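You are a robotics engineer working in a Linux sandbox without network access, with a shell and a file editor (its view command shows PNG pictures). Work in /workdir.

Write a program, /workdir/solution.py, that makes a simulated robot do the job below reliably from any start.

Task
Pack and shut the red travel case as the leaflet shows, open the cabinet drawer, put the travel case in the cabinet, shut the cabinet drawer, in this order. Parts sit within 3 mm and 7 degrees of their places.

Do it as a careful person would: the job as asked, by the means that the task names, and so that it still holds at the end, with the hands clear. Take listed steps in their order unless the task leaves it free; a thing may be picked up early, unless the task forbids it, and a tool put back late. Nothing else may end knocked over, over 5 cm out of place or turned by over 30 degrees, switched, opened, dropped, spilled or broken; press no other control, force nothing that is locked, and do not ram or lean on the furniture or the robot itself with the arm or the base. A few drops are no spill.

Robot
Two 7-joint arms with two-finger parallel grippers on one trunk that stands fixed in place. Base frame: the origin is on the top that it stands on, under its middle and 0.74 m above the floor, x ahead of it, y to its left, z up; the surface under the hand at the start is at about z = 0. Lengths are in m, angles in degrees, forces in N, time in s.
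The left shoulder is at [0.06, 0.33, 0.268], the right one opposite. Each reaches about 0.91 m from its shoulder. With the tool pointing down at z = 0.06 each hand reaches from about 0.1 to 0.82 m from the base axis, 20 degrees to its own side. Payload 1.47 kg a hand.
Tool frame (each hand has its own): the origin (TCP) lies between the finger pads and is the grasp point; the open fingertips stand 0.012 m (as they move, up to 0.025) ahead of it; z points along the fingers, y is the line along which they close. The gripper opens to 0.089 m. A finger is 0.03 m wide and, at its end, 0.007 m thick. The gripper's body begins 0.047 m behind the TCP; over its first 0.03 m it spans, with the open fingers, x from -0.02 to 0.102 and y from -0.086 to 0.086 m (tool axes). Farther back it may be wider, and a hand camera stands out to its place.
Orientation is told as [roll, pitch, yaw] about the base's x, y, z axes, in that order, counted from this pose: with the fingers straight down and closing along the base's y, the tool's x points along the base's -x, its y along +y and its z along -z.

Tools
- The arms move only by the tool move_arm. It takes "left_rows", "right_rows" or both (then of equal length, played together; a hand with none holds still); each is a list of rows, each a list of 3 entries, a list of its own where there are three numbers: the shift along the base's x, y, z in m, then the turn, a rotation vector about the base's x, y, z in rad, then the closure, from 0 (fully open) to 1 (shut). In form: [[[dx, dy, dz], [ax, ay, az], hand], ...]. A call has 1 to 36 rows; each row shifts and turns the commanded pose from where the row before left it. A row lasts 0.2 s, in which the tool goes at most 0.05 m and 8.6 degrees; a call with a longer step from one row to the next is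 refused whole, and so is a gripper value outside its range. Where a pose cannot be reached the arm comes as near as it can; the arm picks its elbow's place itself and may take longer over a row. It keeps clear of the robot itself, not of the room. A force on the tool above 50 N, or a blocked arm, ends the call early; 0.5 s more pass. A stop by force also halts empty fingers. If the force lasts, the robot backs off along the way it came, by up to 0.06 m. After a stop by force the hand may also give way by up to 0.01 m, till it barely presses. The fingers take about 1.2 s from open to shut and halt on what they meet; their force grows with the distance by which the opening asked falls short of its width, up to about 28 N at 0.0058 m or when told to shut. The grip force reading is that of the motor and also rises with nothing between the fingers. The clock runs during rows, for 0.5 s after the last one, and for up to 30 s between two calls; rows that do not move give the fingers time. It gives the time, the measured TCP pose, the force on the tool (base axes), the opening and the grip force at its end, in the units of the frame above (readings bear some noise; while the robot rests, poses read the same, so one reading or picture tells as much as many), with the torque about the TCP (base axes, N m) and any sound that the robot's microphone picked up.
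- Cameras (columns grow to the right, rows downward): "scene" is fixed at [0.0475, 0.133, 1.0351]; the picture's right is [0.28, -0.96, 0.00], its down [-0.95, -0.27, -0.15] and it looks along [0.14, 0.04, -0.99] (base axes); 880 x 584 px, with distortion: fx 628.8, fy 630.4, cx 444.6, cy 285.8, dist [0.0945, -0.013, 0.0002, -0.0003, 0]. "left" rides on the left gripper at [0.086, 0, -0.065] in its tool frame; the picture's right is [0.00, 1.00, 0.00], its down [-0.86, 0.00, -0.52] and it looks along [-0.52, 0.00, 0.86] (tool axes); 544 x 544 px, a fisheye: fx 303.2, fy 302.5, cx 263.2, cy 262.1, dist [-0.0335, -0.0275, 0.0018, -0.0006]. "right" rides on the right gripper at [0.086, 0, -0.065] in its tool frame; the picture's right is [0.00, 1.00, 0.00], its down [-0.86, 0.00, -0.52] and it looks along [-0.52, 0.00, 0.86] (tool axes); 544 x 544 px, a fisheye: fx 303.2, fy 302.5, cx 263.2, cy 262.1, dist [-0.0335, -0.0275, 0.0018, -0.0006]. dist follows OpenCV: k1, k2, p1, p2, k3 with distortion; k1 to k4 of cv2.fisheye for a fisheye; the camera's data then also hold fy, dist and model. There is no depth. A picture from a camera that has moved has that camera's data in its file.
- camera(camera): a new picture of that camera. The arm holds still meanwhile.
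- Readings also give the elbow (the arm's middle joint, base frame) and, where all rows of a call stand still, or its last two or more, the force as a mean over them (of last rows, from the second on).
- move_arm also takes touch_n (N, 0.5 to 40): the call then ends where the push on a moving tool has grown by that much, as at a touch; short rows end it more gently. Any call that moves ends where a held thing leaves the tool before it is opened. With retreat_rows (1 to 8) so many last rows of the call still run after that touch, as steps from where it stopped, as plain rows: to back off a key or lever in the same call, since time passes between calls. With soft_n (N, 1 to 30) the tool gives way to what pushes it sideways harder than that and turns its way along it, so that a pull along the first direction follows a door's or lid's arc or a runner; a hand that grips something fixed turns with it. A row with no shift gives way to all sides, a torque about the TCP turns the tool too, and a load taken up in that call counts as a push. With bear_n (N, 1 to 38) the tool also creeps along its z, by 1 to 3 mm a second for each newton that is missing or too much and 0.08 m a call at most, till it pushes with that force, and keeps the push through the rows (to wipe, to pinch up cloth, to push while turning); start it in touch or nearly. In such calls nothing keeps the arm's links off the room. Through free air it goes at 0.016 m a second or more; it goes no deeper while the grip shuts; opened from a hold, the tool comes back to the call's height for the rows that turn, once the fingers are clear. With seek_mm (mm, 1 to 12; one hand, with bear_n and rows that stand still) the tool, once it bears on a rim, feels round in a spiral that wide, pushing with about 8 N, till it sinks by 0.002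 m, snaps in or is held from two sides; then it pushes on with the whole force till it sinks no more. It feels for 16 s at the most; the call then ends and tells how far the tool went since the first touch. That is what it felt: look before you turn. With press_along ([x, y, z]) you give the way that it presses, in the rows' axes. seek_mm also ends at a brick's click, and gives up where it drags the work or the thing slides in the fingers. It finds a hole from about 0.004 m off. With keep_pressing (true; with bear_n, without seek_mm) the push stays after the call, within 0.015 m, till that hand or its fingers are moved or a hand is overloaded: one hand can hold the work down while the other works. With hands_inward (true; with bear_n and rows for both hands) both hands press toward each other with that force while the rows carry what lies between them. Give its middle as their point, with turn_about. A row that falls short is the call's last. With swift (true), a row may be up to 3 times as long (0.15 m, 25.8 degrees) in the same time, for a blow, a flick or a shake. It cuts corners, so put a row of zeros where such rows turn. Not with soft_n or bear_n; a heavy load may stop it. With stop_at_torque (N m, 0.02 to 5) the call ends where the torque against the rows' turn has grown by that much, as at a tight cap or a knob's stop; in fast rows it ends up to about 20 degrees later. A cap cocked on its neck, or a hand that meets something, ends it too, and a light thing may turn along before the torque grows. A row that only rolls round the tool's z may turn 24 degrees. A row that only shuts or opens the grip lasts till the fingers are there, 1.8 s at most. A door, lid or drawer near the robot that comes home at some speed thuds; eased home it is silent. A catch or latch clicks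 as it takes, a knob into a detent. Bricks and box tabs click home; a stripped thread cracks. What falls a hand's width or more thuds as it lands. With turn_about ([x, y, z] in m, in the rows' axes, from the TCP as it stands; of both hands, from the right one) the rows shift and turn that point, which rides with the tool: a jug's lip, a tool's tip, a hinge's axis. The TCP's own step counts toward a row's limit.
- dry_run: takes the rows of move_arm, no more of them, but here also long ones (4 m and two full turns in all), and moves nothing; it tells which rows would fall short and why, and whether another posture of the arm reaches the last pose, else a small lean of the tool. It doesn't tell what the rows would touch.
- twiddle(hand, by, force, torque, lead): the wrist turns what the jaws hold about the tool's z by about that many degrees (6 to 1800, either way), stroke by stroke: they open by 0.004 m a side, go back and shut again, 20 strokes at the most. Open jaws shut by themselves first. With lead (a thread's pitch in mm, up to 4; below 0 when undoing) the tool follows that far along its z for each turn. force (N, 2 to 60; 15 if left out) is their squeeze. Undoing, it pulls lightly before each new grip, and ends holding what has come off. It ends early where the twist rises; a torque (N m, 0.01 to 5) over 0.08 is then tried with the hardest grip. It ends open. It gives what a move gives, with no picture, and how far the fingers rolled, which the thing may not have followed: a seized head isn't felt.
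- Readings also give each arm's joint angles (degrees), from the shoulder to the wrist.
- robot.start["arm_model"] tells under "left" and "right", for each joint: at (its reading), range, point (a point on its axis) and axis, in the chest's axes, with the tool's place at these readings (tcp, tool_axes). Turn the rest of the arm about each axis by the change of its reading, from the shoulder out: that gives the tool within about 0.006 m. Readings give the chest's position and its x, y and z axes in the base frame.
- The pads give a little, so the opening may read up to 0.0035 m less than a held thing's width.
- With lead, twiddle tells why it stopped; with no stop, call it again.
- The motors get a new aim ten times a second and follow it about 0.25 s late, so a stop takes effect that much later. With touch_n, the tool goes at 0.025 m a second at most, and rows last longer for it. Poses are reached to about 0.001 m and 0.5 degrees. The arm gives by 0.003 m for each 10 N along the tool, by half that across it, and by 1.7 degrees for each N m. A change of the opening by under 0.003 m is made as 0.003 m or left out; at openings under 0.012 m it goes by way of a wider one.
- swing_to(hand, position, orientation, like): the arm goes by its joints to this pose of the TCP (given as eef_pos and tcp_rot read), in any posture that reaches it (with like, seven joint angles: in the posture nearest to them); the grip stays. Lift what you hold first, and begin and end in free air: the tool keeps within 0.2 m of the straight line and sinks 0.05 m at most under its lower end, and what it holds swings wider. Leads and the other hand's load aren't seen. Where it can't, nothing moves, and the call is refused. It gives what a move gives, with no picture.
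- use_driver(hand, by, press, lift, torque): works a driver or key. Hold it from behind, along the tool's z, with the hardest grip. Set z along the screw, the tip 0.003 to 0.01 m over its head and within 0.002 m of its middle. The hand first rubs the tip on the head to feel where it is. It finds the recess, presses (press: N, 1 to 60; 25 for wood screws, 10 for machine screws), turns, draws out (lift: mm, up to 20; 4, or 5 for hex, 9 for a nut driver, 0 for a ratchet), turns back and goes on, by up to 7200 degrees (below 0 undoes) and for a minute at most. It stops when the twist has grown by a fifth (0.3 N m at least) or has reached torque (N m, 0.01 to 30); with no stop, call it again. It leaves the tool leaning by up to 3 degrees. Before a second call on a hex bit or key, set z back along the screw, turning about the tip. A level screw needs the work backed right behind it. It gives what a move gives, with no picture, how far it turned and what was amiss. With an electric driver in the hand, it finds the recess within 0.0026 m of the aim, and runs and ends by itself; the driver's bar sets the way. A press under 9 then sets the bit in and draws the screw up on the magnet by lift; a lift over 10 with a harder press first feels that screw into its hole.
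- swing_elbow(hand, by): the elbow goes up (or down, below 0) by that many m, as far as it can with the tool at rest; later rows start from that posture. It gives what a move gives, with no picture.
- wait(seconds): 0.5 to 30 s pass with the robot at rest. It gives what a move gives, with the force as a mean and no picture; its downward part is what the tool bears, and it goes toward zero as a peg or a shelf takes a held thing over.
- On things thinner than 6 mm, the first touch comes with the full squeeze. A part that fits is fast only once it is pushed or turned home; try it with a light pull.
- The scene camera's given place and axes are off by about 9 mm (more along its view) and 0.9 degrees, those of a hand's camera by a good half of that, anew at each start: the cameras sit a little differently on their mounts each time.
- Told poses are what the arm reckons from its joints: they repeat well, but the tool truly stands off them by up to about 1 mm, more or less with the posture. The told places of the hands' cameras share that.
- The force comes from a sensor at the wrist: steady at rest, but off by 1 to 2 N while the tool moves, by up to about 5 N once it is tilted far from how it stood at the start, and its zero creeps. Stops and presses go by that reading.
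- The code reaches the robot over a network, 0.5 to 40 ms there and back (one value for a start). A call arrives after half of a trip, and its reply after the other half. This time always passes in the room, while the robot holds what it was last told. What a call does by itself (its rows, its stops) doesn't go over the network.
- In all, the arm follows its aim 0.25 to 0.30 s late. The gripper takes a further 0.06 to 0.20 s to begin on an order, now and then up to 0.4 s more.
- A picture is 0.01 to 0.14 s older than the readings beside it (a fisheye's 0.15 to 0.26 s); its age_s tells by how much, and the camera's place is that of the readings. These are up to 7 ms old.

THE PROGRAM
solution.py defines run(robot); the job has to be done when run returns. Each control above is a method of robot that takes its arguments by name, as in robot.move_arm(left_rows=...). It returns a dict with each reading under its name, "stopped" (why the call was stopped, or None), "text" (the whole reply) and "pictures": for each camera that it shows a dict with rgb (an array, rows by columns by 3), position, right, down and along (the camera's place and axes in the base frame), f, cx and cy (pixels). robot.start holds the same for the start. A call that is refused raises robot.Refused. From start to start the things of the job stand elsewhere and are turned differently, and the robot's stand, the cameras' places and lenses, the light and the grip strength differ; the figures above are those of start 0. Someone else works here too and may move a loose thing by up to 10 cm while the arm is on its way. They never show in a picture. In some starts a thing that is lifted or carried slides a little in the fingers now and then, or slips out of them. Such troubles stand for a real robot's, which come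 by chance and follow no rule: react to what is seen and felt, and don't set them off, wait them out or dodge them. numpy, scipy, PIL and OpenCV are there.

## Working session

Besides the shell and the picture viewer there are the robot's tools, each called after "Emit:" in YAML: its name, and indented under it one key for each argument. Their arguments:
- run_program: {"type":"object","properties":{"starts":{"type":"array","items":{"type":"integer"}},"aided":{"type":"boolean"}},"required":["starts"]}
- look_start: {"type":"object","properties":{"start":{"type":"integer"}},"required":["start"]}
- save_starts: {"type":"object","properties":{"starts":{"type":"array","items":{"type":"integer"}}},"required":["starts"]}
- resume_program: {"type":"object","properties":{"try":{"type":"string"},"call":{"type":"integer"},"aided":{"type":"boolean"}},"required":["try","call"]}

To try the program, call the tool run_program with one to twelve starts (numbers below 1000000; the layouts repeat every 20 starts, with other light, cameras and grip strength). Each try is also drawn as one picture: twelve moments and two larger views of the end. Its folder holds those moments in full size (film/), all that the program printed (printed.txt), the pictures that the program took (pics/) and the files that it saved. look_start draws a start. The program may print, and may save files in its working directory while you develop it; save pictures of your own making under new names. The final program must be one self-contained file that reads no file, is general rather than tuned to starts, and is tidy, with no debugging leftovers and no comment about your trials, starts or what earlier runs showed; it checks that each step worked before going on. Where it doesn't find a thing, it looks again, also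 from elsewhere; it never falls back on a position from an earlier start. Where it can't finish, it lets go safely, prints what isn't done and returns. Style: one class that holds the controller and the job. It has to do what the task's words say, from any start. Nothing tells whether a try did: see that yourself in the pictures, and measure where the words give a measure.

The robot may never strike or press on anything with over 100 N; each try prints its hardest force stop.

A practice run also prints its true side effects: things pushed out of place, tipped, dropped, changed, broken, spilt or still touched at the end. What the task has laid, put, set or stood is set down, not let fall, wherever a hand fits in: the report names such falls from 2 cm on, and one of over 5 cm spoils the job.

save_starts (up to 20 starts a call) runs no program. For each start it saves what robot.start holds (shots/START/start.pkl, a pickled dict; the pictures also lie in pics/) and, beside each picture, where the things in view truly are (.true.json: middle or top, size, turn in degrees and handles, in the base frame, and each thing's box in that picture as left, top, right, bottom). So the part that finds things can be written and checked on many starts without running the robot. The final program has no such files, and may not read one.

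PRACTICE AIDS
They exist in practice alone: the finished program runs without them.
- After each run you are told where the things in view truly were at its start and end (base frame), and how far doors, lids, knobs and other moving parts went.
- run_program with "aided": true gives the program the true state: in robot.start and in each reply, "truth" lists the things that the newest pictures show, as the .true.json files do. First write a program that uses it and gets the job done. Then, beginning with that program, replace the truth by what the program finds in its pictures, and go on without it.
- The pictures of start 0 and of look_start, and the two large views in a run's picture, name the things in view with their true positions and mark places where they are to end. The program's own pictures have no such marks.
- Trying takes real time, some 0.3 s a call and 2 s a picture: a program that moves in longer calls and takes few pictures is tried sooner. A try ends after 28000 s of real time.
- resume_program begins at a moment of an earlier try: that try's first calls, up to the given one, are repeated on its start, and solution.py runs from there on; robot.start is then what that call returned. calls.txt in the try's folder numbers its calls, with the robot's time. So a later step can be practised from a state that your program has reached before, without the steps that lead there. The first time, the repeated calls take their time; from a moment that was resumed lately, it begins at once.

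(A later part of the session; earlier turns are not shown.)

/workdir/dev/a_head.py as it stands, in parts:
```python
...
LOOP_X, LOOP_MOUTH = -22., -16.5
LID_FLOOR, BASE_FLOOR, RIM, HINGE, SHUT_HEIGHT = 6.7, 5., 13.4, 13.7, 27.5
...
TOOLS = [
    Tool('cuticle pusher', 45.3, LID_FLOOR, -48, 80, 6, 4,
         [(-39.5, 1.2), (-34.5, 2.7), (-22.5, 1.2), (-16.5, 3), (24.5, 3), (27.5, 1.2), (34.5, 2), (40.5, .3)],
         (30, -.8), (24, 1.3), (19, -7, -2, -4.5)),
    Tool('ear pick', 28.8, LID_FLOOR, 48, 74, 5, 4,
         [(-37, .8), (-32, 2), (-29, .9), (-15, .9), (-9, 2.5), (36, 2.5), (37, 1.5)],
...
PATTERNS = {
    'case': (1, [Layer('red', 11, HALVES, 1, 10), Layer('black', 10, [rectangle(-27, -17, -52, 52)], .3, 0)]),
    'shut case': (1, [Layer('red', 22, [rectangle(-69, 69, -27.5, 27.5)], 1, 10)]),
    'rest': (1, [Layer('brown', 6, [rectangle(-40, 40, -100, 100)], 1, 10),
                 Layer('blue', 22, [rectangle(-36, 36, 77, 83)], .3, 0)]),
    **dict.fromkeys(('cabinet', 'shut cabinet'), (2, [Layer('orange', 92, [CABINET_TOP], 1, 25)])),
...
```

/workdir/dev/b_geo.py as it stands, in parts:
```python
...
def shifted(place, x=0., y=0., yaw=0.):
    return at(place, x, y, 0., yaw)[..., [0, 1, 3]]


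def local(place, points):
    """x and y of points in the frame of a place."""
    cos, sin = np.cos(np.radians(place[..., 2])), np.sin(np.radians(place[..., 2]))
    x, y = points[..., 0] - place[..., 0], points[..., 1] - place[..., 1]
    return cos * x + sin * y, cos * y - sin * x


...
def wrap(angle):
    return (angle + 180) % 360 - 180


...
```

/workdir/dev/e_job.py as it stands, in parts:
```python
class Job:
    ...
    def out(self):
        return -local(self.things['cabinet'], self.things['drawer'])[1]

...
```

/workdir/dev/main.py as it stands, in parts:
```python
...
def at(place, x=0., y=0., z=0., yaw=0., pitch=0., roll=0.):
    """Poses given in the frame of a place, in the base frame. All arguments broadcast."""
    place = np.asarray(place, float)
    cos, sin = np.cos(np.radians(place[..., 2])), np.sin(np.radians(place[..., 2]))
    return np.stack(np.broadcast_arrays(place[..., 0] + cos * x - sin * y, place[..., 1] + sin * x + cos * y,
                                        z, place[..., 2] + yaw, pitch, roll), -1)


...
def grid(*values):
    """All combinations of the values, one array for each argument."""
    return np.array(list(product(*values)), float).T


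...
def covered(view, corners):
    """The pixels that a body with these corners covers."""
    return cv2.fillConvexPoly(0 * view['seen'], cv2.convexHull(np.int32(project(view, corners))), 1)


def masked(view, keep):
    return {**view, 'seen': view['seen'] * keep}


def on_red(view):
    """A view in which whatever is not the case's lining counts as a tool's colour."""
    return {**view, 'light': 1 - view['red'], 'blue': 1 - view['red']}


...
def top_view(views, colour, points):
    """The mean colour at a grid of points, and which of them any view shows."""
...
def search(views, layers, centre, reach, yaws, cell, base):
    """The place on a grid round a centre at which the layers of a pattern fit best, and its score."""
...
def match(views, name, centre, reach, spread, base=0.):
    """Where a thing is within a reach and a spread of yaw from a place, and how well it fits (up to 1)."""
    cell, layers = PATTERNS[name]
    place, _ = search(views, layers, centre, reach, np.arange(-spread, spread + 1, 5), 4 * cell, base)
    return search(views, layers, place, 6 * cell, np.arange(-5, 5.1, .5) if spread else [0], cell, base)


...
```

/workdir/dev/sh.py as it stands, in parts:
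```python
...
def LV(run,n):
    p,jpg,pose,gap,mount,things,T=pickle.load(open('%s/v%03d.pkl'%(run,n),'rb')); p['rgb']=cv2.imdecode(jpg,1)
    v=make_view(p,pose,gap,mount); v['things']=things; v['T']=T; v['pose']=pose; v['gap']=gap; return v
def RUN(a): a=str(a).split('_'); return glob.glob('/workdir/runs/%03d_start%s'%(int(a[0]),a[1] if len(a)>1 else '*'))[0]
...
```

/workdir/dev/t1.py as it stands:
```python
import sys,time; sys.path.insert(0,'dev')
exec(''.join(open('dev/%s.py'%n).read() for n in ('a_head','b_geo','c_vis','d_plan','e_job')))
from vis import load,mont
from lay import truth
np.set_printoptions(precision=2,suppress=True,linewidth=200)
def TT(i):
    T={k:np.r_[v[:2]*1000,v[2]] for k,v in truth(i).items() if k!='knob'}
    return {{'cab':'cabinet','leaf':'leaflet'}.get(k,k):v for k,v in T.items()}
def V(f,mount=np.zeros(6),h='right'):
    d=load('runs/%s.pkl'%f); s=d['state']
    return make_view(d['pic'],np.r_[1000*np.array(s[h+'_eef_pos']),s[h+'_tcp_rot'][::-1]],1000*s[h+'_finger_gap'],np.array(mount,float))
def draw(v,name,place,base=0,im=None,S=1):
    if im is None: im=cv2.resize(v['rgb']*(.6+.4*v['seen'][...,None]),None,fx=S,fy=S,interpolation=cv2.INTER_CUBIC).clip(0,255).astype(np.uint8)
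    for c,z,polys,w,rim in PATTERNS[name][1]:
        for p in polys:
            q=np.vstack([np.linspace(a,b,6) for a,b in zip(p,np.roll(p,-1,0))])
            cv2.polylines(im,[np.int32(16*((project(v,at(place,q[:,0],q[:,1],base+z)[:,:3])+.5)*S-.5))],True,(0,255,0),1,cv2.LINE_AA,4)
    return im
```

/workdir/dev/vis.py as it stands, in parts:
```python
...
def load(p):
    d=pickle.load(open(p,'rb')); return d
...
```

```bash
cd /workdir && cat dev/t14.py && cat dev/shim.py && python dev/t14.py 73 | head -120
```

```text
# final lie_of vs truth per tool
import sys,glob,re,numpy as np
np.set_printoptions(precision=1,suppress=True,linewidth=200)
R={}
for a in sys.argv[1:]:
  for d in sorted(glob.glob('runs/%03d_start*'%int(a))):
    L=open(d+'/log.txt').read().split('\n'); last={}; n={}
    for l in L:
        if 'true lie' in l: t=np.array(l.split('[')[1].strip(' ]').split(),float)
        m=re.match(r'  lie_of (.*) \[(.*)\]',l)
        if m: last[m[1]]=(np.array(m[2].split(),float),t); n[m[1]]=n.get(m[1],0)+1
    print(d[5:],' | '.join('%d: %.1f/%.1f'%(n[k],v[0][0]+22,v[1][0]+22) for k,v in last.items()))
    for k,v in last.items(): R.setdefault(k,[]).append(np.r_[v[0][0]+22,v[1]-v[0]])
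for k,v in R.items(): print(k,'seen',np.mean(v,0)[0].round(1),'true-seen',np.mean(v,0)[1:],np.std(v,0)[1:])


import pickle, time as _time, traceback
np.set_printoptions(precision=1, suppress=True, linewidth=200)
_match, _solve, _fit = match, solve, fit
def match(views, name, centre, reach, spread, base=0.):
    r = _match(views, name, centre, reach, spread, base)
    print('    match', name, r[0], 'd', np.r_[local(np.asarray(centre), r[0]), r[0][2] - centre[2]], '%.2f' % r[1])
    if 'n' in views[-1]:
        with open('marks.txt', 'a') as f: f.write(repr((views[-1]['n'], name, r[0].tolist(), float(base), float(r[1]), views[-1]['mount'].tolist())) + '\n')
    return r
def solve(views, *a):
    r = _solve(views, *a)
    if len(views) > 1: print('    solve', r[0], r[1].round(2).tolist(), '%.2f' % r[2])
    return r
def fit(view, name, place, freedom=0):
    r = _fit(view, name, place, freedom)
    print('    fit', name, r and (r[0], len(r[1][0])))
    return r
_stray = find_stray
def find_stray(views, tool, centre, reach, *a):
    r = _stray(views, tool, centre, reach, *a); print('    stray', reach, r[0], '%.2f' % r[1]); return r
_unl = unlikeness
def unlikeness(*a):
    r = _unl(*a); print('   unlike %.3f' % r); return r
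class Counting:
    def __init__(s, r): s.r = r; s.n = 0; s.start = s.last = r.start; s.Refused = r.Refused
    def __getattr__(s, k):
        def f(**a):
            s.n += 1
            try: r = getattr(s.r, k)(**a)
            except s.Refused as e: print('    REFUSED', k, str(e)[:200]); raise
            if k == 'dry_run' and 'short' in r['text']: print('    DRY', r['text'].replace('\n', ' ')[:700])
            if k == 'swing_to': print('    swing', a['hand'], np.int32(s.last[a['hand'] + '_joint angles']), np.int32(r[a['hand'] + '_joint angles']), r['stopped'] or '')
            if 'left_joint angles' in r: s.last = r
            return r
        return f
RESUME = None
class Dbg(Job):
    n = first = 0
    def truth(self, reply):
        t = reply.get('truth')
        if t:
            moved = []
            for x in (t['things'] if isinstance(t, dict) else t):
                o = self.T.get(x['name']); self.T[x['name']] = x
                if o and 'centre' in x and 'elastic' not in x['name'] and 'lid' not in x['name']:
                    d = 1000 * (np.array(x['centre']) - o['centre']); a = wrap(x.get('yaw', 0) - o.get('yaw', 0))
                    if np.linalg.norm(d) > 3 or abs(a) > 3: moved.append('%s %s %d' % (x['name'].split()[-1][:4] + x['name'][0], np.int32(d.round()), a))
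            if moved: print('    MOVED', '; '.join(moved))
    def picture(self, hand):
        self.readings = self.robot.wait(seconds=.6)
        reply = self.robot.camera(camera=hand); self.truth(reply)
        p = reply['pictures'][hand]; Dbg.n += 1
        v = make_view(p, self.pose(hand), self.gap(hand), self.mount[hand]); v['n'] = Dbg.n
        pickle.dump(({k: x for k, x in p.items() if k != 'rgb'}, cv2.imencode('.jpg', p['rgb'], [1, 97, cv2.IMWRITE_JPEG_SAMPLING_FACTOR, cv2.IMWRITE_JPEG_SAMPLING_FACTOR_444])[1], self.pose(hand), self.gap(hand), self.mount[hand], dict(self.things), dict(self.T)), open('v%03d.pkl' % Dbg.n, 'wb'))
        print('  pic', Dbg.n, hand, self.pose(hand), 'j', np.int32(self.readings[hand + '_joint angles']), 't=%.0f' % self.readings['time'])
        return v
    def move(self, hand, poses, pace=45., touch=None):
        r = super().move(hand, poses, pace, touch)
        snd = [l for l in self.readings['text'].split('\n') if 'sound' in l or 'thud' in l or 'click' in l]
        if touch or snd or False:
            c = self.things.get('case', self.things.get('shut case')); p = self.pose(hand)
            print('    touch', hand, r, p, 'off', p[:3] - np.atleast_2d(poses)[-1][:3], 'F', np.array(self.readings[hand + '_ft_force']), 'gap %.1f' % self.gap(hand), snd or '', str(self.readings['stopped'])[:60] if r and VERB else '')
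        return r
    def lie_of(self, view, tool):
        T = {k: v for k, v in self.T.items()}
        t = [v for k, v in T.items() if k.endswith(tool.name)]; c = T.get('travel case')
        if t and c:
            g = lambda v: np.r_[1000 * np.array(v['centre'][:2]), v['yaw']]
            try: h = shifted(g(c), 0, 29.3); print('    true lie', np.r_[local(h, g(t[0])), wrap(g(t[0])[2] - h[2])])
            except Exception as e: print('    ', t, e)
        return super().lie_of(view, tool)
    def tr(self, tool):
        for k, v in self.T.items():
            if k.endswith(tool.name): print('   TRUE', tool.name, 1000 * np.array(v['centre']), v['yaw'], 'tilt', v.get('tilt'))
    def inspect(self, tool):
        r = super().inspect(tool); self.tr(tool); return r
    def find(self, tool):
        r = super().find(tool); self.tr(tool); return r
    def reaches(self, hand, poses):
        r = super().reaches(hand, poses)
        if not r: print('    dry run fails', hand, poses[0], poses[-1])
        return r
    def fingers(self, hand, gap):
        was = self.opening[hand]; r = super().fingers(hand, gap)
        if gap == 0 and was != 0: print('    closed', hand, self.pose(hand), 'gap %.1f' % r, 'grip', self.readings[hand + '_grasp_force'], 'F', np.array(self.readings[hand + '_ft_force']))
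        return r
    def run(self):
        self.T = {}; self.robot = Counting(self.robot)
        if RESUME:
            self.robot.n, self.first, state = RESUME; self.__dict__.update(pickle.loads(state))
            self.lost = []
            if getattr(self, 'home', None) is not None: self.homes['rest'] = self.home
        for name in SHOW:
            def wrapped(*a, _f=getattr(self, name), _n=name):
                r = _f(*a); print('  ' + _n, getattr(a[-1], 'name', '') if a else '', r); return r
            setattr(self, name, wrapped)
        super().run()
    def steps(self):
        def wrap_step(index, name, step):
            def f():
                state = {k: v for k, v in self.__dict__.items() if k not in ['robot', 'readings', 'T', 'first'] + SHOW}
                with open('states.txt', 'a') as o: o.write(repr((self.robot.n, index, pickle.dumps(state))) + '\n')
                print('==', index, name, 'call', self.robot.n, 't=%.0f' % self.readings['time'], 'real %.0f' % (_time.time() - T0)); step()
                if name.startswith('feel'): print('  level', self.level)
            return name, f
        return [wrap_step(i, *s) for i, s in enumerate(super().steps())][self.first:STOP]
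SHOW = ['find', 'retrieve', 'drag', 'plan_table', 'tip_in_hand', 'lie_of', 'sight_case', 'make_room_for_lid', 'press_lid', 'stroke', 'sight_shut_case']
def run(robot):
    global T0; T0 = _time.time()
    import sys, io
    log = open('log.txt', 'w'); out = sys.stdout
    class Tee:
        line = ''
        def write(s, t):
            log.write(t); log.flush(); s.line += t
            if s.line.endswith('\n'):
                if not s.line.startswith((' ', '==')): out.write(s.line)
                s.line = ''
        def flush(s): pass
    sys.stdout = Tee()
    try: Dbg(robot).run()
    finally: sys.stdout = out
073_start40 2: 1.2/2.7 | 2: 0.8/0.6 | 3: 1.2/1.4 | 2: 0.8/0.8 | 3: 0.8/0.2 | 3: 0.4/0.7
073_start42 2: -0.4/0.4 | 2: -0.8/-0.8 | 2: -1.2/-0.7 | 2: 0.4/0.6 | 2: 0.4/-0.2 | 3: 0.4/0.7
073_start43 3: -0.8/0.3 | 3: 1.2/1.6 | 2: 0.0/-0.7 | 4: 0.0/0.2 | 4: 0.8/0.4 | 4: 0.8/0.7
073_start46 4: -1.2/-1.0 | 4: 1.2/1.7 | 3: 0.8/0.6 | 4: -0.8/-0.4 | 4: 0.8/0.8 | 5: 1.6/2.2
073_start48 2: 1.2/1.8 | 2: 0.8/2.3 | 2: -0.4/-0.7 | 2: 0.4/0.0 | 3: 0.4/0.2 | 3: 0.8/1.2
073_start50 3: -1.2/-0.5 | 2: 0.8/1.2 | 2: -0.4/-0.1 | 3: 0.4/-0.3 | 2: 0.0/0.4 | 4: 0.4/0.8
073_start51 2: -1.2/-2.6 | 2: 0.8/1.7 | 3: 0.0/-0.4 | 2: 1.2/1.6 | 3: 0.4/0.3 | 4: 0.0/0.0
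073_start52 4: 1.2/0.6 | 4: 0.8/0.7 | 4: 0.8/1.3 | 4: 1.2/0.4 | 4: 0.8/0.3 | 5: 1.6/0.6
073_start53 3: 0.8/1.2 | 4: 0.4/1.0 | 5: 0.0/-0.2 | 4: 0.8/1.0 | 5: -0.8/-0.2 | 6: 0.8/0.7
073_start54 3: 0.8/1.6 | 4: 1.2/0.9 | 4: 0.8/1.2 | 5: 1.6/1.0 | 3: -0.8/1.4 | 5: 0.8/1.6
073_start58 3: 0.0/0.4 | 5: 1.6/2.0 | 5: 0.4/0.7 | 4: 0.8/1.3 | 4: 0.4/0.5 | 3: 1.2/0.7
073_start59 2: 0.8/0.7 | 2: 0.8/1.3 | 3: -0.8/-0.6 | 3: 1.2/1.5 | 4: -0.4/-1.2 | 4: 0.8/1.1
cuticle pusher seen 0.1 true-seen [ 0.4 -0.3 -0.1] [0.7 0.5 0.6]
ear pick seen 0.8 true-seen [ 0.4 -0.5  0.2] [0.5 0.5 0.5]
nail file seen 0.1 true-seen [ 0.  -0.2 -0.1] [0.4 0.5 0.4]
fingernail clipper seen 0.7 true-seen [-0.  -0.6  0.2] [0.4 0.7 0.6]
toenail clipper seen 0.2 true-seen [ 0.  -0.7 -0.3] [0.8 0.5 0.7]
tweezers seen 0.8 true-seen [ 0.1 -0.7 -0.1] [0.5 0.2 0.4]
```

```bash
cd /workdir && cat > dev/t16.py <<'EOF'
# t16.py RUN_START: true lies of tools over time
import sys,glob,pickle,re,numpy as np
exec(open('dev/a_head.py').read()); exec(open('dev/b_geo.py').read())
a=sys.argv[1].split('_'); d='runs/%03d_start%s'%(int(a[0]),a[1])
last=None
for f in sorted(glob.glob(d+'/v*.pkl')):
    T=pickle.load(open(f,'rb'))[-1]; l=T.get('travel case lid')
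    if not l: continue
    g=lambda v: np.r_[1000*np.array(v['centre'][:2]),v['yaw']]; h=shifted(g(T['travel case']),0,29.3)
    s='%s lid z %.0f '%(np.int32(g(T['travel case']).round()),1000*l['centre'][2])
    for t in TOOLS:
        v=[v for k,v in T.items() if k.endswith(t.name)]
        if not v: continue
        v=v[0]; x,y=local(h,g(v)); w=wrap(v['yaw']-h[2])
        s+=' (%4.1f %4.1f %2d)'%(x-LOOP_X,y-t.lane,w) if abs(y-t.lane)<10 and abs(x)<60 else ' '*15
    if s!=last: print(f[-7:-4],s)
    last=s
EOF
python dev/t16.py 73_54; python - <<'EOF'
import pickle,glob
T=pickle.load(open(sorted(glob.glob('/workdir/runs/073_start54/v*.pkl'))[65],'rb'))[-1]
for k,v in T.items(): print(k,{a:b for a,b in v.items() if a not in('name','box')})
EOF
```

```text
001 [437 -74 136] lid z 4                                                                                           
012 [ 301  -73 -100] lid z 4                                                                                           
013 [ 299  -74 -101] lid z 4                                                                                           
022 [ 300  -74 -100] lid z 4  (27.7 -3.5 -5)                                                                           
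023 [ 300  -74 -100] lid z 4  (28.7 -3.3 -5)                                                                           
024 [ 300  -74 -100] lid z 4  ( 2.5  1.2 -1)                                                                           
026 [ 300  -74 -100] lid z 4  ( 1.6  1.0 -1)                                                                           
029 [ 300  -74 -100] lid z 4  ( 0.8 -0.2 -1) (22.1 -1.2  0)                                                            
031 [ 300  -74 -100] lid z 4  ( 0.8 -0.2 -1) ( 3.7 -0.4  0)                                                            
033 [ 300  -75 -100] lid z 4  (-0.4  0.7 -1) ( 2.7 -0.6  0)                                                            
034 [ 300  -75 -100] lid z 4  ( 0.6  0.8 -1) ( 2.7 -0.6  0)                                                            
035 [ 301  -75 -100] lid z 4  ( 0.8 -0.2 -1) ( 0.9 -1.9  0)                                                            
038 [ 301  -74 -100] lid z 4  (-0.2 -0.3 -1) ( 0.7 -0.9  0) (29.5  2.4  5)                                             
039 [ 301  -74 -100] lid z 4  ( 0.8 -0.2 -1) ( 0.7 -0.9  0) (29.5  2.4  5)                                             
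040 [ 301  -74 -100] lid z 4  ( 0.8 -0.2 -1) ( 0.7 -0.9  0) ( 1.4  0.5  2)                                             
042 [ 301  -74 -100] lid z 4  ( 0.6  0.8 -1) ( 1.7 -0.7  0) ( 1.4  0.5  2)                                             
044 [ 301  -74 -100] lid z 4  ( 0.6  0.8  0) ( 1.7 -0.7  0) ( 1.2  1.4  2)                                             
047 [ 302  -74 -100] lid z 4  (-0.2 -0.3 -1) ( 0.9 -1.9  0) ( 0.4  0.3  2) (28.4 -1.6  1)                              
049 [ 302  -74 -100] lid z 4  ( 0.8 -0.2 -1) ( 0.7 -0.9  0) ( 0.4  0.3  2) ( 4.9 -0.7  1)                              
051 [ 302  -74 -100] lid z 4  ( 0.8 -0.2 -1) ( 0.7 -0.9  0) ( 0.4  0.3  2) ( 2.0 -1.2  0)                              
052 [ 302  -74 -100] lid z 4  ( 0.8 -0.2 -1) ( 1.7 -0.7  0) ( 1.4  0.5  2) ( 2.0 -1.2  0)                              
053 [ 302  -74 -100] lid z 4  ( 0.6  0.8 -1) ( 1.7 -0.7  0) ( 1.2  1.4  2) ( 1.8 -0.3  0)                              
055 [ 303  -75 -100] lid z 4  ( 0.8 -0.2 -1) ( 0.9 -1.9  0) ( 0.4  0.3  2) ( 1.0 -1.4  1)                              
058 [ 303  -73 -100] lid z 4  ( 1.7  0.0 -1) ( 1.7 -0.7 -1) ( 1.4  0.5  2) ( 2.0 -1.2  0) (33.0 -0.3  0)               
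060 [ 303  -73 -100] lid z 4  ( 1.7  0.0 -1) ( 1.7 -0.7 -1) ( 1.4  0.5  2) ( 1.8 -0.3  0) ( 4.6 -0.3  0)               
061 [ 303  -73 -100] lid z 4  ( 1.7  0.0 -1) ( 2.7 -0.6 -1) ( 1.4  0.5  2) ( 1.8 -0.3  0) ( 4.6 -0.3  0)               
062 [ 303  -74 -100] lid z 4  ( 0.6  0.8 -1) ( 1.7 -0.7 -1) ( 0.2  1.3  2) ( 1.8 -0.3  0) ( 1.4  0.2  0)               
064 [ 303  -74 -100] lid z 4  ( 0.6  0.8 -1) ( 1.7 -0.7 -1) ( 0.2  1.3  2) ( 1.8 -0.3  0) ( 1.4  0.2  0) (71.8 -0.9  0)
065 [ 304  -72 -101] lid z 4  ( 0.4 -0.4 -1) ( 1.7 -0.9  0) ( 0.7  0.1  2) ( 1.7 -1.6  1) ( 1.9 -1.1  1) (34.2 -0.2  1)
066 [ 304  -72 -101] lid z 4  ( 0.4 -0.4 -1) ( 1.7 -0.9  0) ( 0.7  0.1  2) ( 1.7 -1.6  1) ( 2.9 -1.0  0) (34.2 -0.2  1)
067 [ 304  -72 -101] lid z 4  ( 1.4 -0.2 -1) ( 1.7 -0.9  0) ( 1.6  0.3  2) ( 2.7 -1.4  1) ( 2.9 -1.0  0) (28.1 -0.3  1)
068 [ 304  -72 -101] lid z 4  ( 1.4 -0.2 -1) ( 1.7 -0.9  0) ( 1.6  0.3  2) ( 2.5 -0.4  1) ( 2.9 -1.0  0) (28.1 -0.3  1)
069 [ 304  -73 -101] lid z 4  ( 0.4 -0.4 -1) ( 0.7 -1.1  0) ( 0.7  0.1  2) ( 1.5 -0.6  1) ( 1.9 -1.1  1) ( 3.6 -0.0  0)
070 [ 304  -73 -101] lid z 4  ( 0.4 -0.4 -1) ( 0.7 -1.1  0) ( 0.5  1.1  2) ( 1.5 -0.6  1) ( 1.7 -0.2  0) ( 4.5  0.2  0)
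071 [ 304  -73 -101] lid z 4  ( 0.2  0.6 -1) ( 0.7 -1.1  0) ( 0.5  1.1  2) ( 1.5 -0.6  1) ( 1.7 -0.2  1) ( 3.6 -0.0  0)
072 [ 304  -73 -101] lid z 4  ( 0.2  0.6 -1) ( 0.7 -1.1  0) ( 0.5  1.1  2) ( 1.5 -0.6  1) ( 2.7  0.0  1) ( 3.6 -0.0  0)
073 [ 305  -73 -101] lid z 4  ( 0.4 -0.4 -1) ( 1.9 -1.9  0) ( 0.7  0.1  2) ( 2.7 -1.4  1) ( 2.9 -1.0  1) ( 1.6 -0.4  0)
076 [ 306  -75 -100] lid z 23                                               ( 2.0 -1.2  1) ( 1.6 -0.8  0) ( 0.6 -0.2  0)
077 [ 306  -74 -100] lid z 23                                               ( 2.0 -1.2  1) ( 2.6 -0.6  0) ( 1.6 -0.0  0)
083 [273 284 -94] lid z 46                                               ( 1.8 -0.4  1) ( 2.1 -0.4  1) ( 0.9  0.0  0)
085 [341 280 -94] lid z 46                                               ( 1.8 -0.4  1) ( 3.1 -0.4  1) ( 0.9  0.0  0)
086 [408 275 -94] lid z 46                                               ( 1.9 -1.4  1) ( 2.1 -0.4  1) ( 0.9  0.0  0)
travel case {'centre': [0.304, -0.072, 0.007], 'size': [0.14, 0.056, 0.013], 'yaw': -101.0, 'tilt': 0, 'foot_top_z': [0.0, 0.013]}
knurled cuticle pusher {'centre': [0.381, -0.065, 0.009], 'size': [0.08, 0.006, 0.004], 'yaw': -102.0, 'tilt': 0, 'foot_top_z': [0.007, 0.011]}
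brass ear pick {'centre': [0.364, -0.063, 0.009], 'size': [0.074, 0.005, 0.004], 'yaw': -101.0, 'tilt': 0, 'foot_top_z': [0.007, 0.011]}
pocket nail file {'centre': [0.349, -0.059, 0.009], 'size': [0.08, 0.009, 0.004], 'yaw': -99.0, 'tilt': 0, 'foot_top_z': [0.007, 0.011]}
fingernail clipper {'centre': [0.323, -0.055, 0.008], 'size': [0.052, 0.01, 0.007], 'yaw': -100.0, 'tilt': 0, 'foot_top_z': [0.005, 0.012]}
slant tweezers {'centre': [0.302, -0.084, 0.008], 'size': [0.078, 0.008, 0.005], 'yaw': -100.0, 'tilt': 0, 'foot_top_z': [0.005, 0.01]}
toenail clipper {'centre': [0.291, -0.05, 0.009], 'size': [0.062, 0.012, 0.007], 'yaw': -101.0, 'tilt': 0, 'foot_top_z': [0.005, 0.012]}
cabinet drawer {'centre': [0.41, 0.275, 0.034], 'handles': [[0.329, 0.28, 0.044]], 'moves': 'slides', 'axis': [-1.0, 0.06, 0.0], 'now': 0.0, 'shut_open': [0.0, 0.135]}
one drawer cabinet {'centre': [0.439, 0.273, 0.046], 'size': [0.258, 0.187, 0.092], 'yaw': -94.0, 'tilt': 0, 'foot_top_z': [0.0, 0.092]}
knurled cuticle pusher elastic {'centre': [0.381, -0.064, 0.009], 'moves': 'slides', 'axis': [0.0, 0.0, 1.0], 'now': 0.0003, 'shut_open': [0.0, 0.004]}
brass ear pick elastic {'centre': [0.365, -0.061, 0.009], 'moves': 'slides', 'axis': [0.0, 0.0, 1.0], 'now': 0.0003, 'shut_open': [0.0, 0.004]}
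travel case lid {'centre': [0.36, -0.083, 0.004], 'handles': [[0.388, -0.088, 0.01]], 'moves': 'turns', 'axis': [0.19, 0.98, 0.0], 'pivot': [0.332, -0.078, 0.014], 'now': 180.0, 'shut_open': [0.0, 180.0]}
pocket nail file elastic {'centre': [0.348, -0.058, 0.009], 'moves': 'slides', 'axis': [0.0, 0.0, 1.0], 'now': 0.0003, 'shut_open': [0.0, 0.004]}
fingernail clipper elastic {'centre': [0.324, -0.054, 0.008], 'moves': 'slides', 'axis': [0.0, 0.0, 1.0], 'now': 0.0003, 'shut_open': [0.0, 0.004]}
slant tweezers elastic {'centre': [0.309, -0.051, 0.007], 'moves': 'slides', 'axis': [0.0, 0.0, 1.0], 'now': -0.0, 'shut_open': [0.0, 0.004]}
tool rest {'centre': [0.439, -0.289, 0.009], 'size': [0.08, 0.2, 0.018], 'yaw': -126.0, 'tilt': 0, 'foot_top_z': [0.0, 0.018]}
toenail clipper elastic {'centre': [0.292, -0.048, 0.008], 'moves': 'slides', 'axis': [0.0, 0.0, 1.0], 'now': 0.0003, 'shut_open': [0.0, 0.004]}
manicure leaflet {'centre': [0.676, -0.058, 0.133], 'size': [0.42, 0.193, 0.265], 'yaw': -91.0, 'tilt': 0, 'foot_top_z': [0.0, 0.265]}
```

```bash
cd /workdir && cat > dev/t17.py <<'EOF'
# t17.py RUN..: last seen lie vs the true lie averaged over the later pictures
import sys,glob,pickle,re,numpy as np
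np.set_printoptions(precision=1,suppress=True,linewidth=200)
exec(open('dev/a_head.py').read()); exec(open('dev/b_geo.py').read())
R={}; out=[]
for a in sys.argv[1:]:
  for d in sorted(glob.glob('runs/%03d_start*'%int(a))):
    last={}; n=0
    for l in open(d+'/log.txt'):
        m=re.match(r'  pic (\d+)',l)
        if m: n=int(m[1])
        m=re.match(r'  lie_of (.*) \[(.*)\]',l)
        if m: last[m[1]]=(n,np.array(m[2].split(),float))
    true={}
    for f in sorted(glob.glob(d+'/v*.pkl')):
        T=pickle.load(open(f,'rb'))[-1]; l=T.get('travel case lid'); k=int(f[-7:-4])
        if not l or l['centre'][2]>.0075: continue
        g=lambda v: np.r_[1000*np.array(v['centre'][:2]),v['yaw']]; h=shifted(g(T['travel case']),0,29.3)
        for t in TOOLS:
            if t.name in last and k>=last[t.name][0]:
                v=[v for k_,v in T.items() if k_.endswith(t.name)][0]; x,y=local(h,g(v))
                true.setdefault(t.name,[]).append([x-LOOP_X,y-t.lane,wrap(v['yaw']-h[2])])
    s=d[5:]
    for t in TOOLS:
        if t.name not in true: continue
        tr=np.mean(true[t.name],0); se=last[t.name][1]-[LOOP_X,t.lane,0]
        s+=' | %4.1f/%4.1f %4.1f/%4.1f%s'%(se[0],tr[0],se[1],tr[1],'!' if np.hypot(*tr[:2])>2.3 else ' ')
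        R.setdefault(t.name,[]).append(np.r_[se,tr]); out.append((d,t.name,last[t.name][0],se,tr))
    print(s)
for k,v in R.items():
    v=np.array(v); print('%-20s'%k,'true',v[:,3:].mean(0),v[:,3:].std(0),'true-seen',(v[:,3:]-v[:,:3]).mean(0),(v[:,3:]-v[:,:3]).std(0))
pickle.dump(out,open('/tmp/lies.pkl','wb'))
EOF
python dev/t17.py 67 73
```

```text
067_start17 | -1.6/-1.1  0.8/ 0.4  |  0.0/ 0.4 -0.4/-1.1  | -1.2/-1.2  0.8/ 0.4  | -0.8/-0.6 -0.8/-1.4  |  0.0/-0.0  0.4/-0.3  | -0.4/ 0.1  0.0/-0.2 
067_start21 |  1.6/ 1.5  0.8/ 0.1  |  0.8/ 1.3 -0.8/-1.2  |  1.6/ 1.2  1.2/ 0.8  |  1.6/ 1.7 -0.4/-1.1  |  1.2/ 1.1  0.4/-0.4  |  1.2/ 0.7 -0.4/-0.9 
067_start24 |  0.8/ 0.2  0.8/ 0.6  |  0.4/ 0.4 -0.8/-1.4  |  0.8/ 0.8  0.4/-0.1  |  1.6/ 1.4  0.8/-0.4  |  0.4/ 0.2  1.2/-0.0  |  1.2/ 0.9  0.8/-0.5 
067_start25 | -1.2/-1.0  0.8/ 0.7  |  0.4/ 0.7  0.0/-0.2  |  0.0/-0.0  0.8/ 0.8  |  1.2/ 1.5  0.4/ 0.4  |  0.0/ 0.3  0.0/-0.8  |  1.2/ 1.3  1.6/ 1.6 
067_start27 | -2.0/-1.9  1.2/ 0.7  |  0.0/ 0.2  0.4/-0.1  | -1.2/-0.8  0.8/ 0.9  | -0.8/-0.6  0.4/-0.3  |  0.4/ 0.2  0.4/-0.2  |  0.4/ 0.5  0.0/-0.2 
067_start29 |  0.8/ 0.8  1.2/ 0.5  |  0.4/ 0.7  0.0/-0.9  |  1.2/ 1.2  1.2/ 0.7  |  0.0/-0.0  0.4/-0.2  |  0.4/ 0.5  0.0/-1.0  |  1.2/ 1.1  0.4/-1.0 
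067_start35 |  0.0/-0.2  0.8/ 0.4  |  1.2/ 1.5  0.0/-0.8  |  1.6/ 1.4  0.8/ 0.6  |  0.8/ 1.1 -0.4/-1.4  |  0.8/ 1.0  0.0/-1.3  |  2.0/ 2.2  0.0/-0.5 
067_start56 |  0.8/ 0.9  0.8/ 0.8  |  1.2/ 1.8 -0.8/-1.1  |  0.4/ 0.6  0.8/ 0.6  | -0.4/ 0.0  0.0/-0.5  | -0.4/-0.2 -0.4/-1.2  |  0.8/ 0.7  0.0/-0.1 
073_start40 |  1.2/ 1.9  1.2/ 0.8  |  0.8/ 1.0 -0.4/-0.8  |  1.2/ 1.3  1.2/ 0.5  |  0.8/ 0.6  0.8/ 0.4  |  0.8/ 0.9  0.0/-1.1  |  0.4/ 0.8 -0.4/-0.8 
073_start42 | -0.4/-0.1  0.8/ 0.6  | -0.8/-0.4 -0.8/-1.1  | -1.2/-1.4  0.8/ 0.5  |  0.4/ 0.5  0.4/-0.6  |  0.4/ 0.3  0.0/-0.9  |  0.4/ 0.7  0.0/-0.6 
073_start43 | -0.8/-0.6  0.4/ 0.1  |  1.2/ 1.7 -0.8/-1.2  |  0.0/-0.1  0.8/ 0.7  |  0.0/ 0.2 -0.4/-1.1  |  0.8/ 0.7  0.4/ 0.1  |  0.8/ 0.7  0.0/-0.6 
073_start46 | -1.2/-1.3  1.2/ 0.8  |  1.2/ 1.9 -0.8/-1.3  |  0.8/ 0.9  0.8/ 0.7  | -0.8/-0.5 -0.4/-1.0  |  0.8/ 1.0 -0.4/-1.3  |  1.6/ 2.2  0.0/-0.8!
073_start48 |  1.2/ 1.4  0.8/ 0.1  |  0.8/ 1.7  0.0/-0.8  | -0.4/-0.5  1.2/ 0.3  |  0.4/ 0.5  0.8/-0.6  |  0.4/ 0.6 -0.4/-1.4  |  0.8/ 1.2  0.0/-1.1 
073_start50 | -1.2/-1.5  1.2/ 0.5  |  0.8/ 0.7 -0.4/-1.0  | -0.4/-0.6  1.2/ 0.7  |  0.4/ 0.4  0.4/-0.1  |  0.0/-0.1  0.0/-1.0  |  0.4/ 0.6  0.8/-0.4 
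073_start51 | -1.2/-1.4  1.2/ 0.7  |  0.8/ 1.5 -0.4/-1.1  |  0.0/ 0.2  0.8/ 0.5  |  1.2/ 1.7  0.8/-0.1  |  0.4/ 0.5  0.0/-0.9  |  0.0/ 0.0  0.4/-0.1 
073_start52 |  1.2/ 1.1  0.8/ 0.5  |  0.8/ 1.0 -0.8/-1.2  |  0.8/ 0.9  0.8/ 0.6  |  1.2/ 1.2  0.0/-0.7  |  0.8/ 0.7  0.0/-0.8  |  1.6/ 0.6  0.8/ 0.1 
073_start53 |  0.8/ 1.2  0.4/ 0.4  |  0.4/ 1.1  0.0/-0.4  |  0.0/-0.1  0.8/ 0.7  |  0.8/ 1.3  0.0/-0.4  | -0.8/-0.6  0.0/-0.6  |  0.8/ 0.7  0.0/-0.9 
073_start54 |  0.8/ 0.7  0.4/ 0.2  |  1.2/ 1.3 -0.4/-1.1  |  0.8/ 0.8  1.2/ 0.6  |  1.6/ 1.8  0.0/-0.9  | -0.8/ 2.3  0.0/-0.6! |  0.8/ 1.6  0.4/-0.4 
073_start58 |  0.0/ 0.3  0.4/-0.1  |  1.6/ 2.0 -0.8/-1.1  |  0.4/ 0.9  0.8/ 0.2  |  0.8/ 1.2  0.0/-0.6  |  0.4/ 0.2 -0.4/-0.9  |  1.2/ 1.0  0.0/-0.4 
073_start59 |  0.8/ 0.9  1.2/ 0.8  |  0.8/ 1.1  0.0/-0.7  | -0.8/-0.7  1.2/ 0.7  |  1.2/ 1.3  0.0/-0.8  | -0.4/-0.5  0.4/-0.3  |  0.8/ 1.2  0.4/-0.4 
cuticle pusher       true [ 0.1  0.5 -1.1] [1.1 0.3 1.1] true-seen [ 0.1 -0.4  0. ] [0.3 0.2 0.3]
ear pick             true [ 1.1 -0.9 -0.4] [0.6 0.3 1.2] true-seen [ 0.4 -0.5  0.1] [0.2 0.2 0.3]
nail file            true [0.2 0.6 1.1] [0.9 0.2 0.8] true-seen [ 0.  -0.3 -0.1] [0.2 0.3 0.3]
fingernail clipper   true [ 0.7 -0.6  0.1] [0.8 0.5 0.3] true-seen [ 0.2 -0.7  0. ] [0.2 0.3 0.3]
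toenail clipper      true [ 0.4 -0.7  0.1] [0.6 0.4 0.3] true-seen [ 0.2 -0.8 -0.3] [0.7 0.2 0.6]
tweezers             true [ 0.9 -0.4 -0.1] [0.5 0.6 0.6] true-seen [ 0.1 -0.7 -0.2] [0.4 0.4 0.4]
```

```bash
cd /workdir && grep -n -A28 "pic 58 " runs/073_start54/log.txt | cut -c1-170; cat dev/sh.py; python dev/sh.py 73_54 62 60 S=3 crop=150,130,400,380 raw=1
```

```text
348:  pic 58 right [ 276.2 -129.6   71.6  -99.9   17.7   -0.4] j [ 46 -22  -6 173  30  18 -67] t=782
349-    match case [330.5 -79.8 -99.8] d [-2.  0.  0.] 0.54
350-    fit case (array([ 330.4,  -80.4, -100.3]), 109)
351-    true lie [ 11.  -45.6   0. ]
352-    match toenail clipper [284.6 -83.5 -98.8] d [11.2  0.8  1.5] 0.44
353-  lie_of toenail clipper [ 11.2 -44.5   1.5]
354-    closed right [ 288.2 -127.3   45.6  169.6   -0.3    0. ] gap 0.0 grip 22.2 F [0.3 0.  0.1]
355-    touch left True [ 345.8   -0.9   32.7 -100.4  -24.9    0. ] off [ 1.  -0.1  5.6] F [0.1 0.2 0.4] gap 58.0  stopped in row 10 (left hand): the force on the tool ch
356-  pic 59 right [ 288.2 -127.3   45.7  169.6   -0.3    0. ] j [  5 -10  38 161  14  27  41] t=798
357-    fit case (array([ 330. ,  -80.8, -100.1]), 99)
358-    touch right False [ 287.1 -128.7   30.4  169.6    0.1    0. ] off [-0.2 -0.5 -0. ] F [-0.1 -0.3 -0.1] gap 0.0  
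359-    touch right False [292.  -91.5  30.  169.6   0.1   0. ] off [ 0.2 -1.3 -0.4] F [ 0.1 -1.   0.3] gap 0.0  
360-    MOVED clipt [ 5 28  0] 0
361-  pic 60 right [225.8 -57.8  71.3 170.1  17.8   0.3] j [ 10 -24  62 162   8  26  74] t=819
362-    match case [ 330.2  -79.8 -100.1] d [-1.  0.  0.] 0.62
363-    fit case (array([ 330.3,  -80.5, -100.2]), 128)
364-    true lie [-17.4 -45.6   0. ]
365-    match toenail clipper [289.2 -55.3 -99.7] d [-17.6   0.4   0.5] 0.45
366-  lie_of toenail clipper [-17.6 -44.9   0.5]
367-    swing right [ 20 -33  51 160  13  38  68] [ 49 -23  19 160 -16  39  90] 
368-    touch left True [345.3  -0.8  32.7 -99.9 -25.    0. ] off [0.7 0.1 5.6] F [0.6 0.9 0.8] gap 58.0  stopped in row 11 (left hand): the force on the tool changed
369-  pic 61 right [ 291.2 -100.1   45.5  169.7    0.1    0. ] j [ 47  -4  -3 158   0  26  55] t=836
370-    fit case (array([ 330.3,  -81.2, -100.2]), 103)
371-    touch right False [291.5 -99.4  30.3 169.7   0.1   0. ] off [ 0.1  0.5 -0.1] F [ 0.  -0.4  0.2] gap 0.0  
372-    touch right False [292.1 -89.6  30.  169.8   0.1   0. ] off [ 0.   0.9 -0.4] F [ 0.3 -0.7  0.1] gap 0.0  
373-  pic 62 right [225.7 -57.7  71.7 169.7  17.9   0.1] j [ 45 -13  20 161 -26  29  99] t=854
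374-    match case [ 331.5  -80.3 -100.2] d [-1.  1.  0.] 0.61
375-    fit case (array([ 330.8,  -80.7, -100.1]), 128)
376-    true lie [-20.6 -45.1   0. ]
# sh.py RUNDIR n n n ... [S=scale] [C=cols] [crop=x0,y0,x1,y1]: pictures of a run with their matches -> v/a.png
exec(open('/workdir/dev/t1.py').read())
import pickle,glob,os
def LV(run,n):
    p,jpg,pose,gap,mount,things,T=pickle.load(open('%s/v%03d.pkl'%(run,n),'rb')); p['rgb']=cv2.imdecode(jpg,1)
    v=make_view(p,pose,gap,mount); v['things']=things; v['T']=T; v['pose']=pose; v['gap']=gap; return v
def RUN(a): a=str(a).split('_'); return glob.glob('/workdir/runs/%03d_start%s'%(int(a[0]),a[1] if len(a)>1 else '*'))[0]
if __name__=='__main__':
    run=RUN(sys.argv[1]); o=dict(a.split('=') for a in sys.argv[2:] if '=' in a); S=float(o.get('S',.8))
    marks=[eval(l) for l in open(run+'/marks.txt')] if os.path.exists(run+'/marks.txt') and 'raw' not in o else []
    ns=[int(a) for a in sys.argv[2:] if '=' not in a]; ims=[]
    for n in ns:
        v=LV(run,n); im=cv2.resize(v['rgb'],None,fx=S,fy=S,interpolation=cv2.INTER_CUBIC)
        for m in marks:
            if m[0]==n: draw(v,m[1],np.array(m[2]),m[3],im,S)
        if 'crop' in o: x0,y0,x1,y1=[int(S*int(k)) for k in o['crop'].split(',')]; im=im[y0:y1,x0:x1]
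        ims.append(im)
    mont(ims,int(o.get('C',min(4,len(ims)))),'/workdir/v/a.png',labels=ns)
```

```bash
cd /workdir && sed -n 376,380p runs/073_start54/log.txt; python dev/sh.py 73_54 62 60 S=3 crop=130,120,420,400
```

```text
    true lie [-20.6 -45.1   0. ]
    match toenail clipper [290.2 -50.3 -98.6] d [-22.8  -0.    1.5] 0.35
  lie_of toenail clipper [-22.8 -45.3   1.5]
== 10 pack the tweezers call 570 t=854 real 551
  pic 63 right [ 489.7 -354.2   89.6 -125.9    0.    -0.2] j [ 48   8 -51 135  10  39 -65] t=862
```

View /workdir/v/a.png

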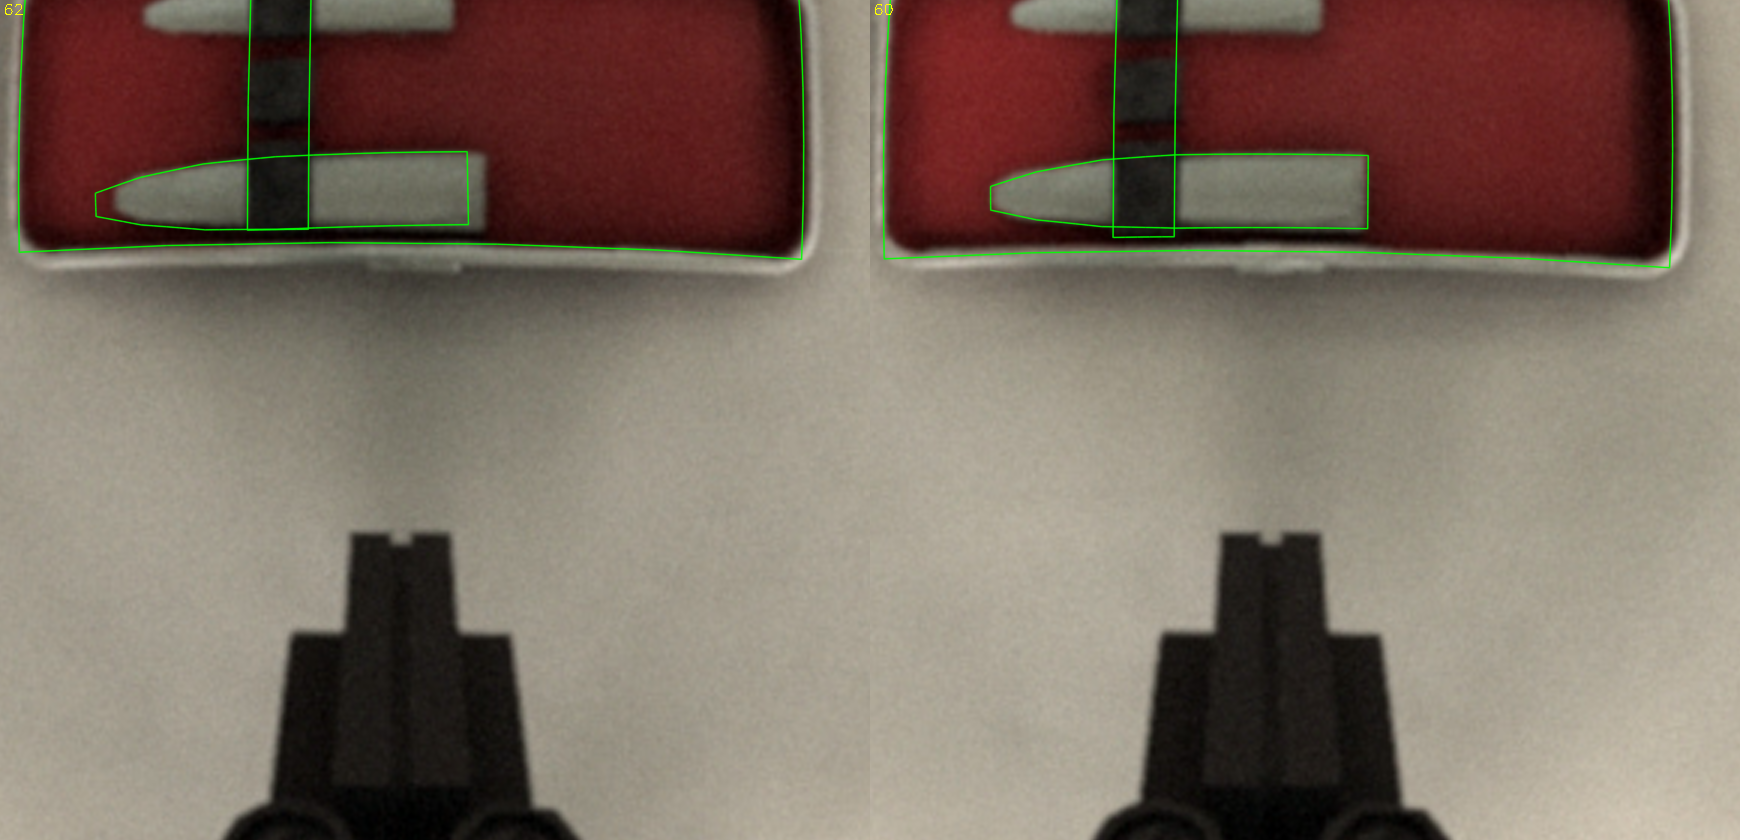

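```bash
cd /workdir && cat dev/t1.py | head -30 && cat > dev/t18.py <<'EOF'
exec(open('/workdir/dev/sh.py').read().split("if __name__")[0])
v=LV(RUN('73_54'),62); tool=TOOLS[4]; case=np.array([330.8,-80.7,-100.1])
lining = at(case, *grid(np.linspace(-66, 66, 5), np.sign(tool.lane) * np.array([4, 53.5]), [RIM]))
loop = at(case, *grid((-27.5, -16), (tool.lane - 9, tool.lane + 9), (tool.floor, tool.floor + tool.height + 2)))
view = masked(on_red(v), covered(v, lining[:, :3]) * (1 - covered(v, loop[:, :3])))
cell,layers=PATTERNS[tool.name]
p,s=search([view],layers,shifted(case,0,tool.lane),(34,5),np.arange(-10,11,5),4*cell,tool.floor); print(local(case,p),p[2]-case[2],s)
for x in np.arange(-25,-16,.8):
    p,s=search([view],layers,shifted(case,x,tool.lane),(0,2),np.arange(-3,3.1,.5),cell,tool.floor); print(np.round(local(case,p),1),round(p[2]-case[2],1),round(s,3))
y,x=.25*np.mgrid[-80:80,-300:300]
im,seen=top_view([view],'light',at(shifted(case,0,tool.lane),x,y,10)[...,:3])
t=1-cv2.morphologyEx(im,cv2.MORPH_OPEN,np.ones((65,65)))
cv2.imwrite('v/a.png',np.uint8(255*np.vstack([im,seen,im*t])))
EOF
python dev/t18.py
```

```text
import sys,time; sys.path.insert(0,'dev')
exec(''.join(open('dev/%s.py'%n).read() for n in ('a_head','b_geo','c_vis','d_plan','e_job')))
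from vis import load,mont
from lay import truth
np.set_printoptions(precision=2,suppress=True,linewidth=200)
def TT(i):
    T={k:np.r_[v[:2]*1000,v[2]] for k,v in truth(i).items() if k!='knob'}
    return {{'cab':'cabinet','leaf':'leaflet'}.get(k,k):v for k,v in T.items()}
def V(f,mount=np.zeros(6),h='right'):
    d=load('runs/%s.pkl'%f); s=d['state']
    return make_view(d['pic'],np.r_[1000*np.array(s[h+'_eef_pos']),s[h+'_tcp_rot'][::-1]],1000*s[h+'_finger_gap'],np.array(mount,float))
def draw(v,name,place,base=0,im=None,S=1):
    if im is None: im=cv2.resize(v['rgb']*(.6+.4*v['seen'][...,None]),None,fx=S,fy=S,interpolation=cv2.INTER_CUBIC).clip(0,255).astype(np.uint8)
    for c,z,polys,w,rim in PATTERNS[name][1]:
        for p in polys:
            q=np.vstack([np.linspace(a,b,6) for a,b in zip(p,np.roll(p,-1,0))])
            cv2.polylines(im,[np.int32(16*((project(v,at(place,q[:,0],q[:,1],base+z)[:,:3])+.5)*S-.5))],True,(0,255,0),1,cv2.LINE_AA,4)
    return im
(np.float64(-23.999999999999993), np.float64(-45.30000000000003)) 0.0 0.21885018
[-25.  -45.3] 1.5 0.342
[-24.2 -45.3] 1.5 0.355
[-23.4 -45.3] 1.5 0.364
[-22.6 -45.3] 1.5 0.367
[-21.8 -44.9] 1.5 0.371
[-21.  -44.9] 1.0 0.393
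[-20.2 -44.9] 1.0 0.418
[-19.4 -44.9] 1.0 0.413
[-18.6 -44.9] 1.0 0.361
[-17.8 -44.9] 1.0 0.306
[-17.  -44.9] 0.0 0.26
[-16.2 -44.5] 0.0 0.229
```

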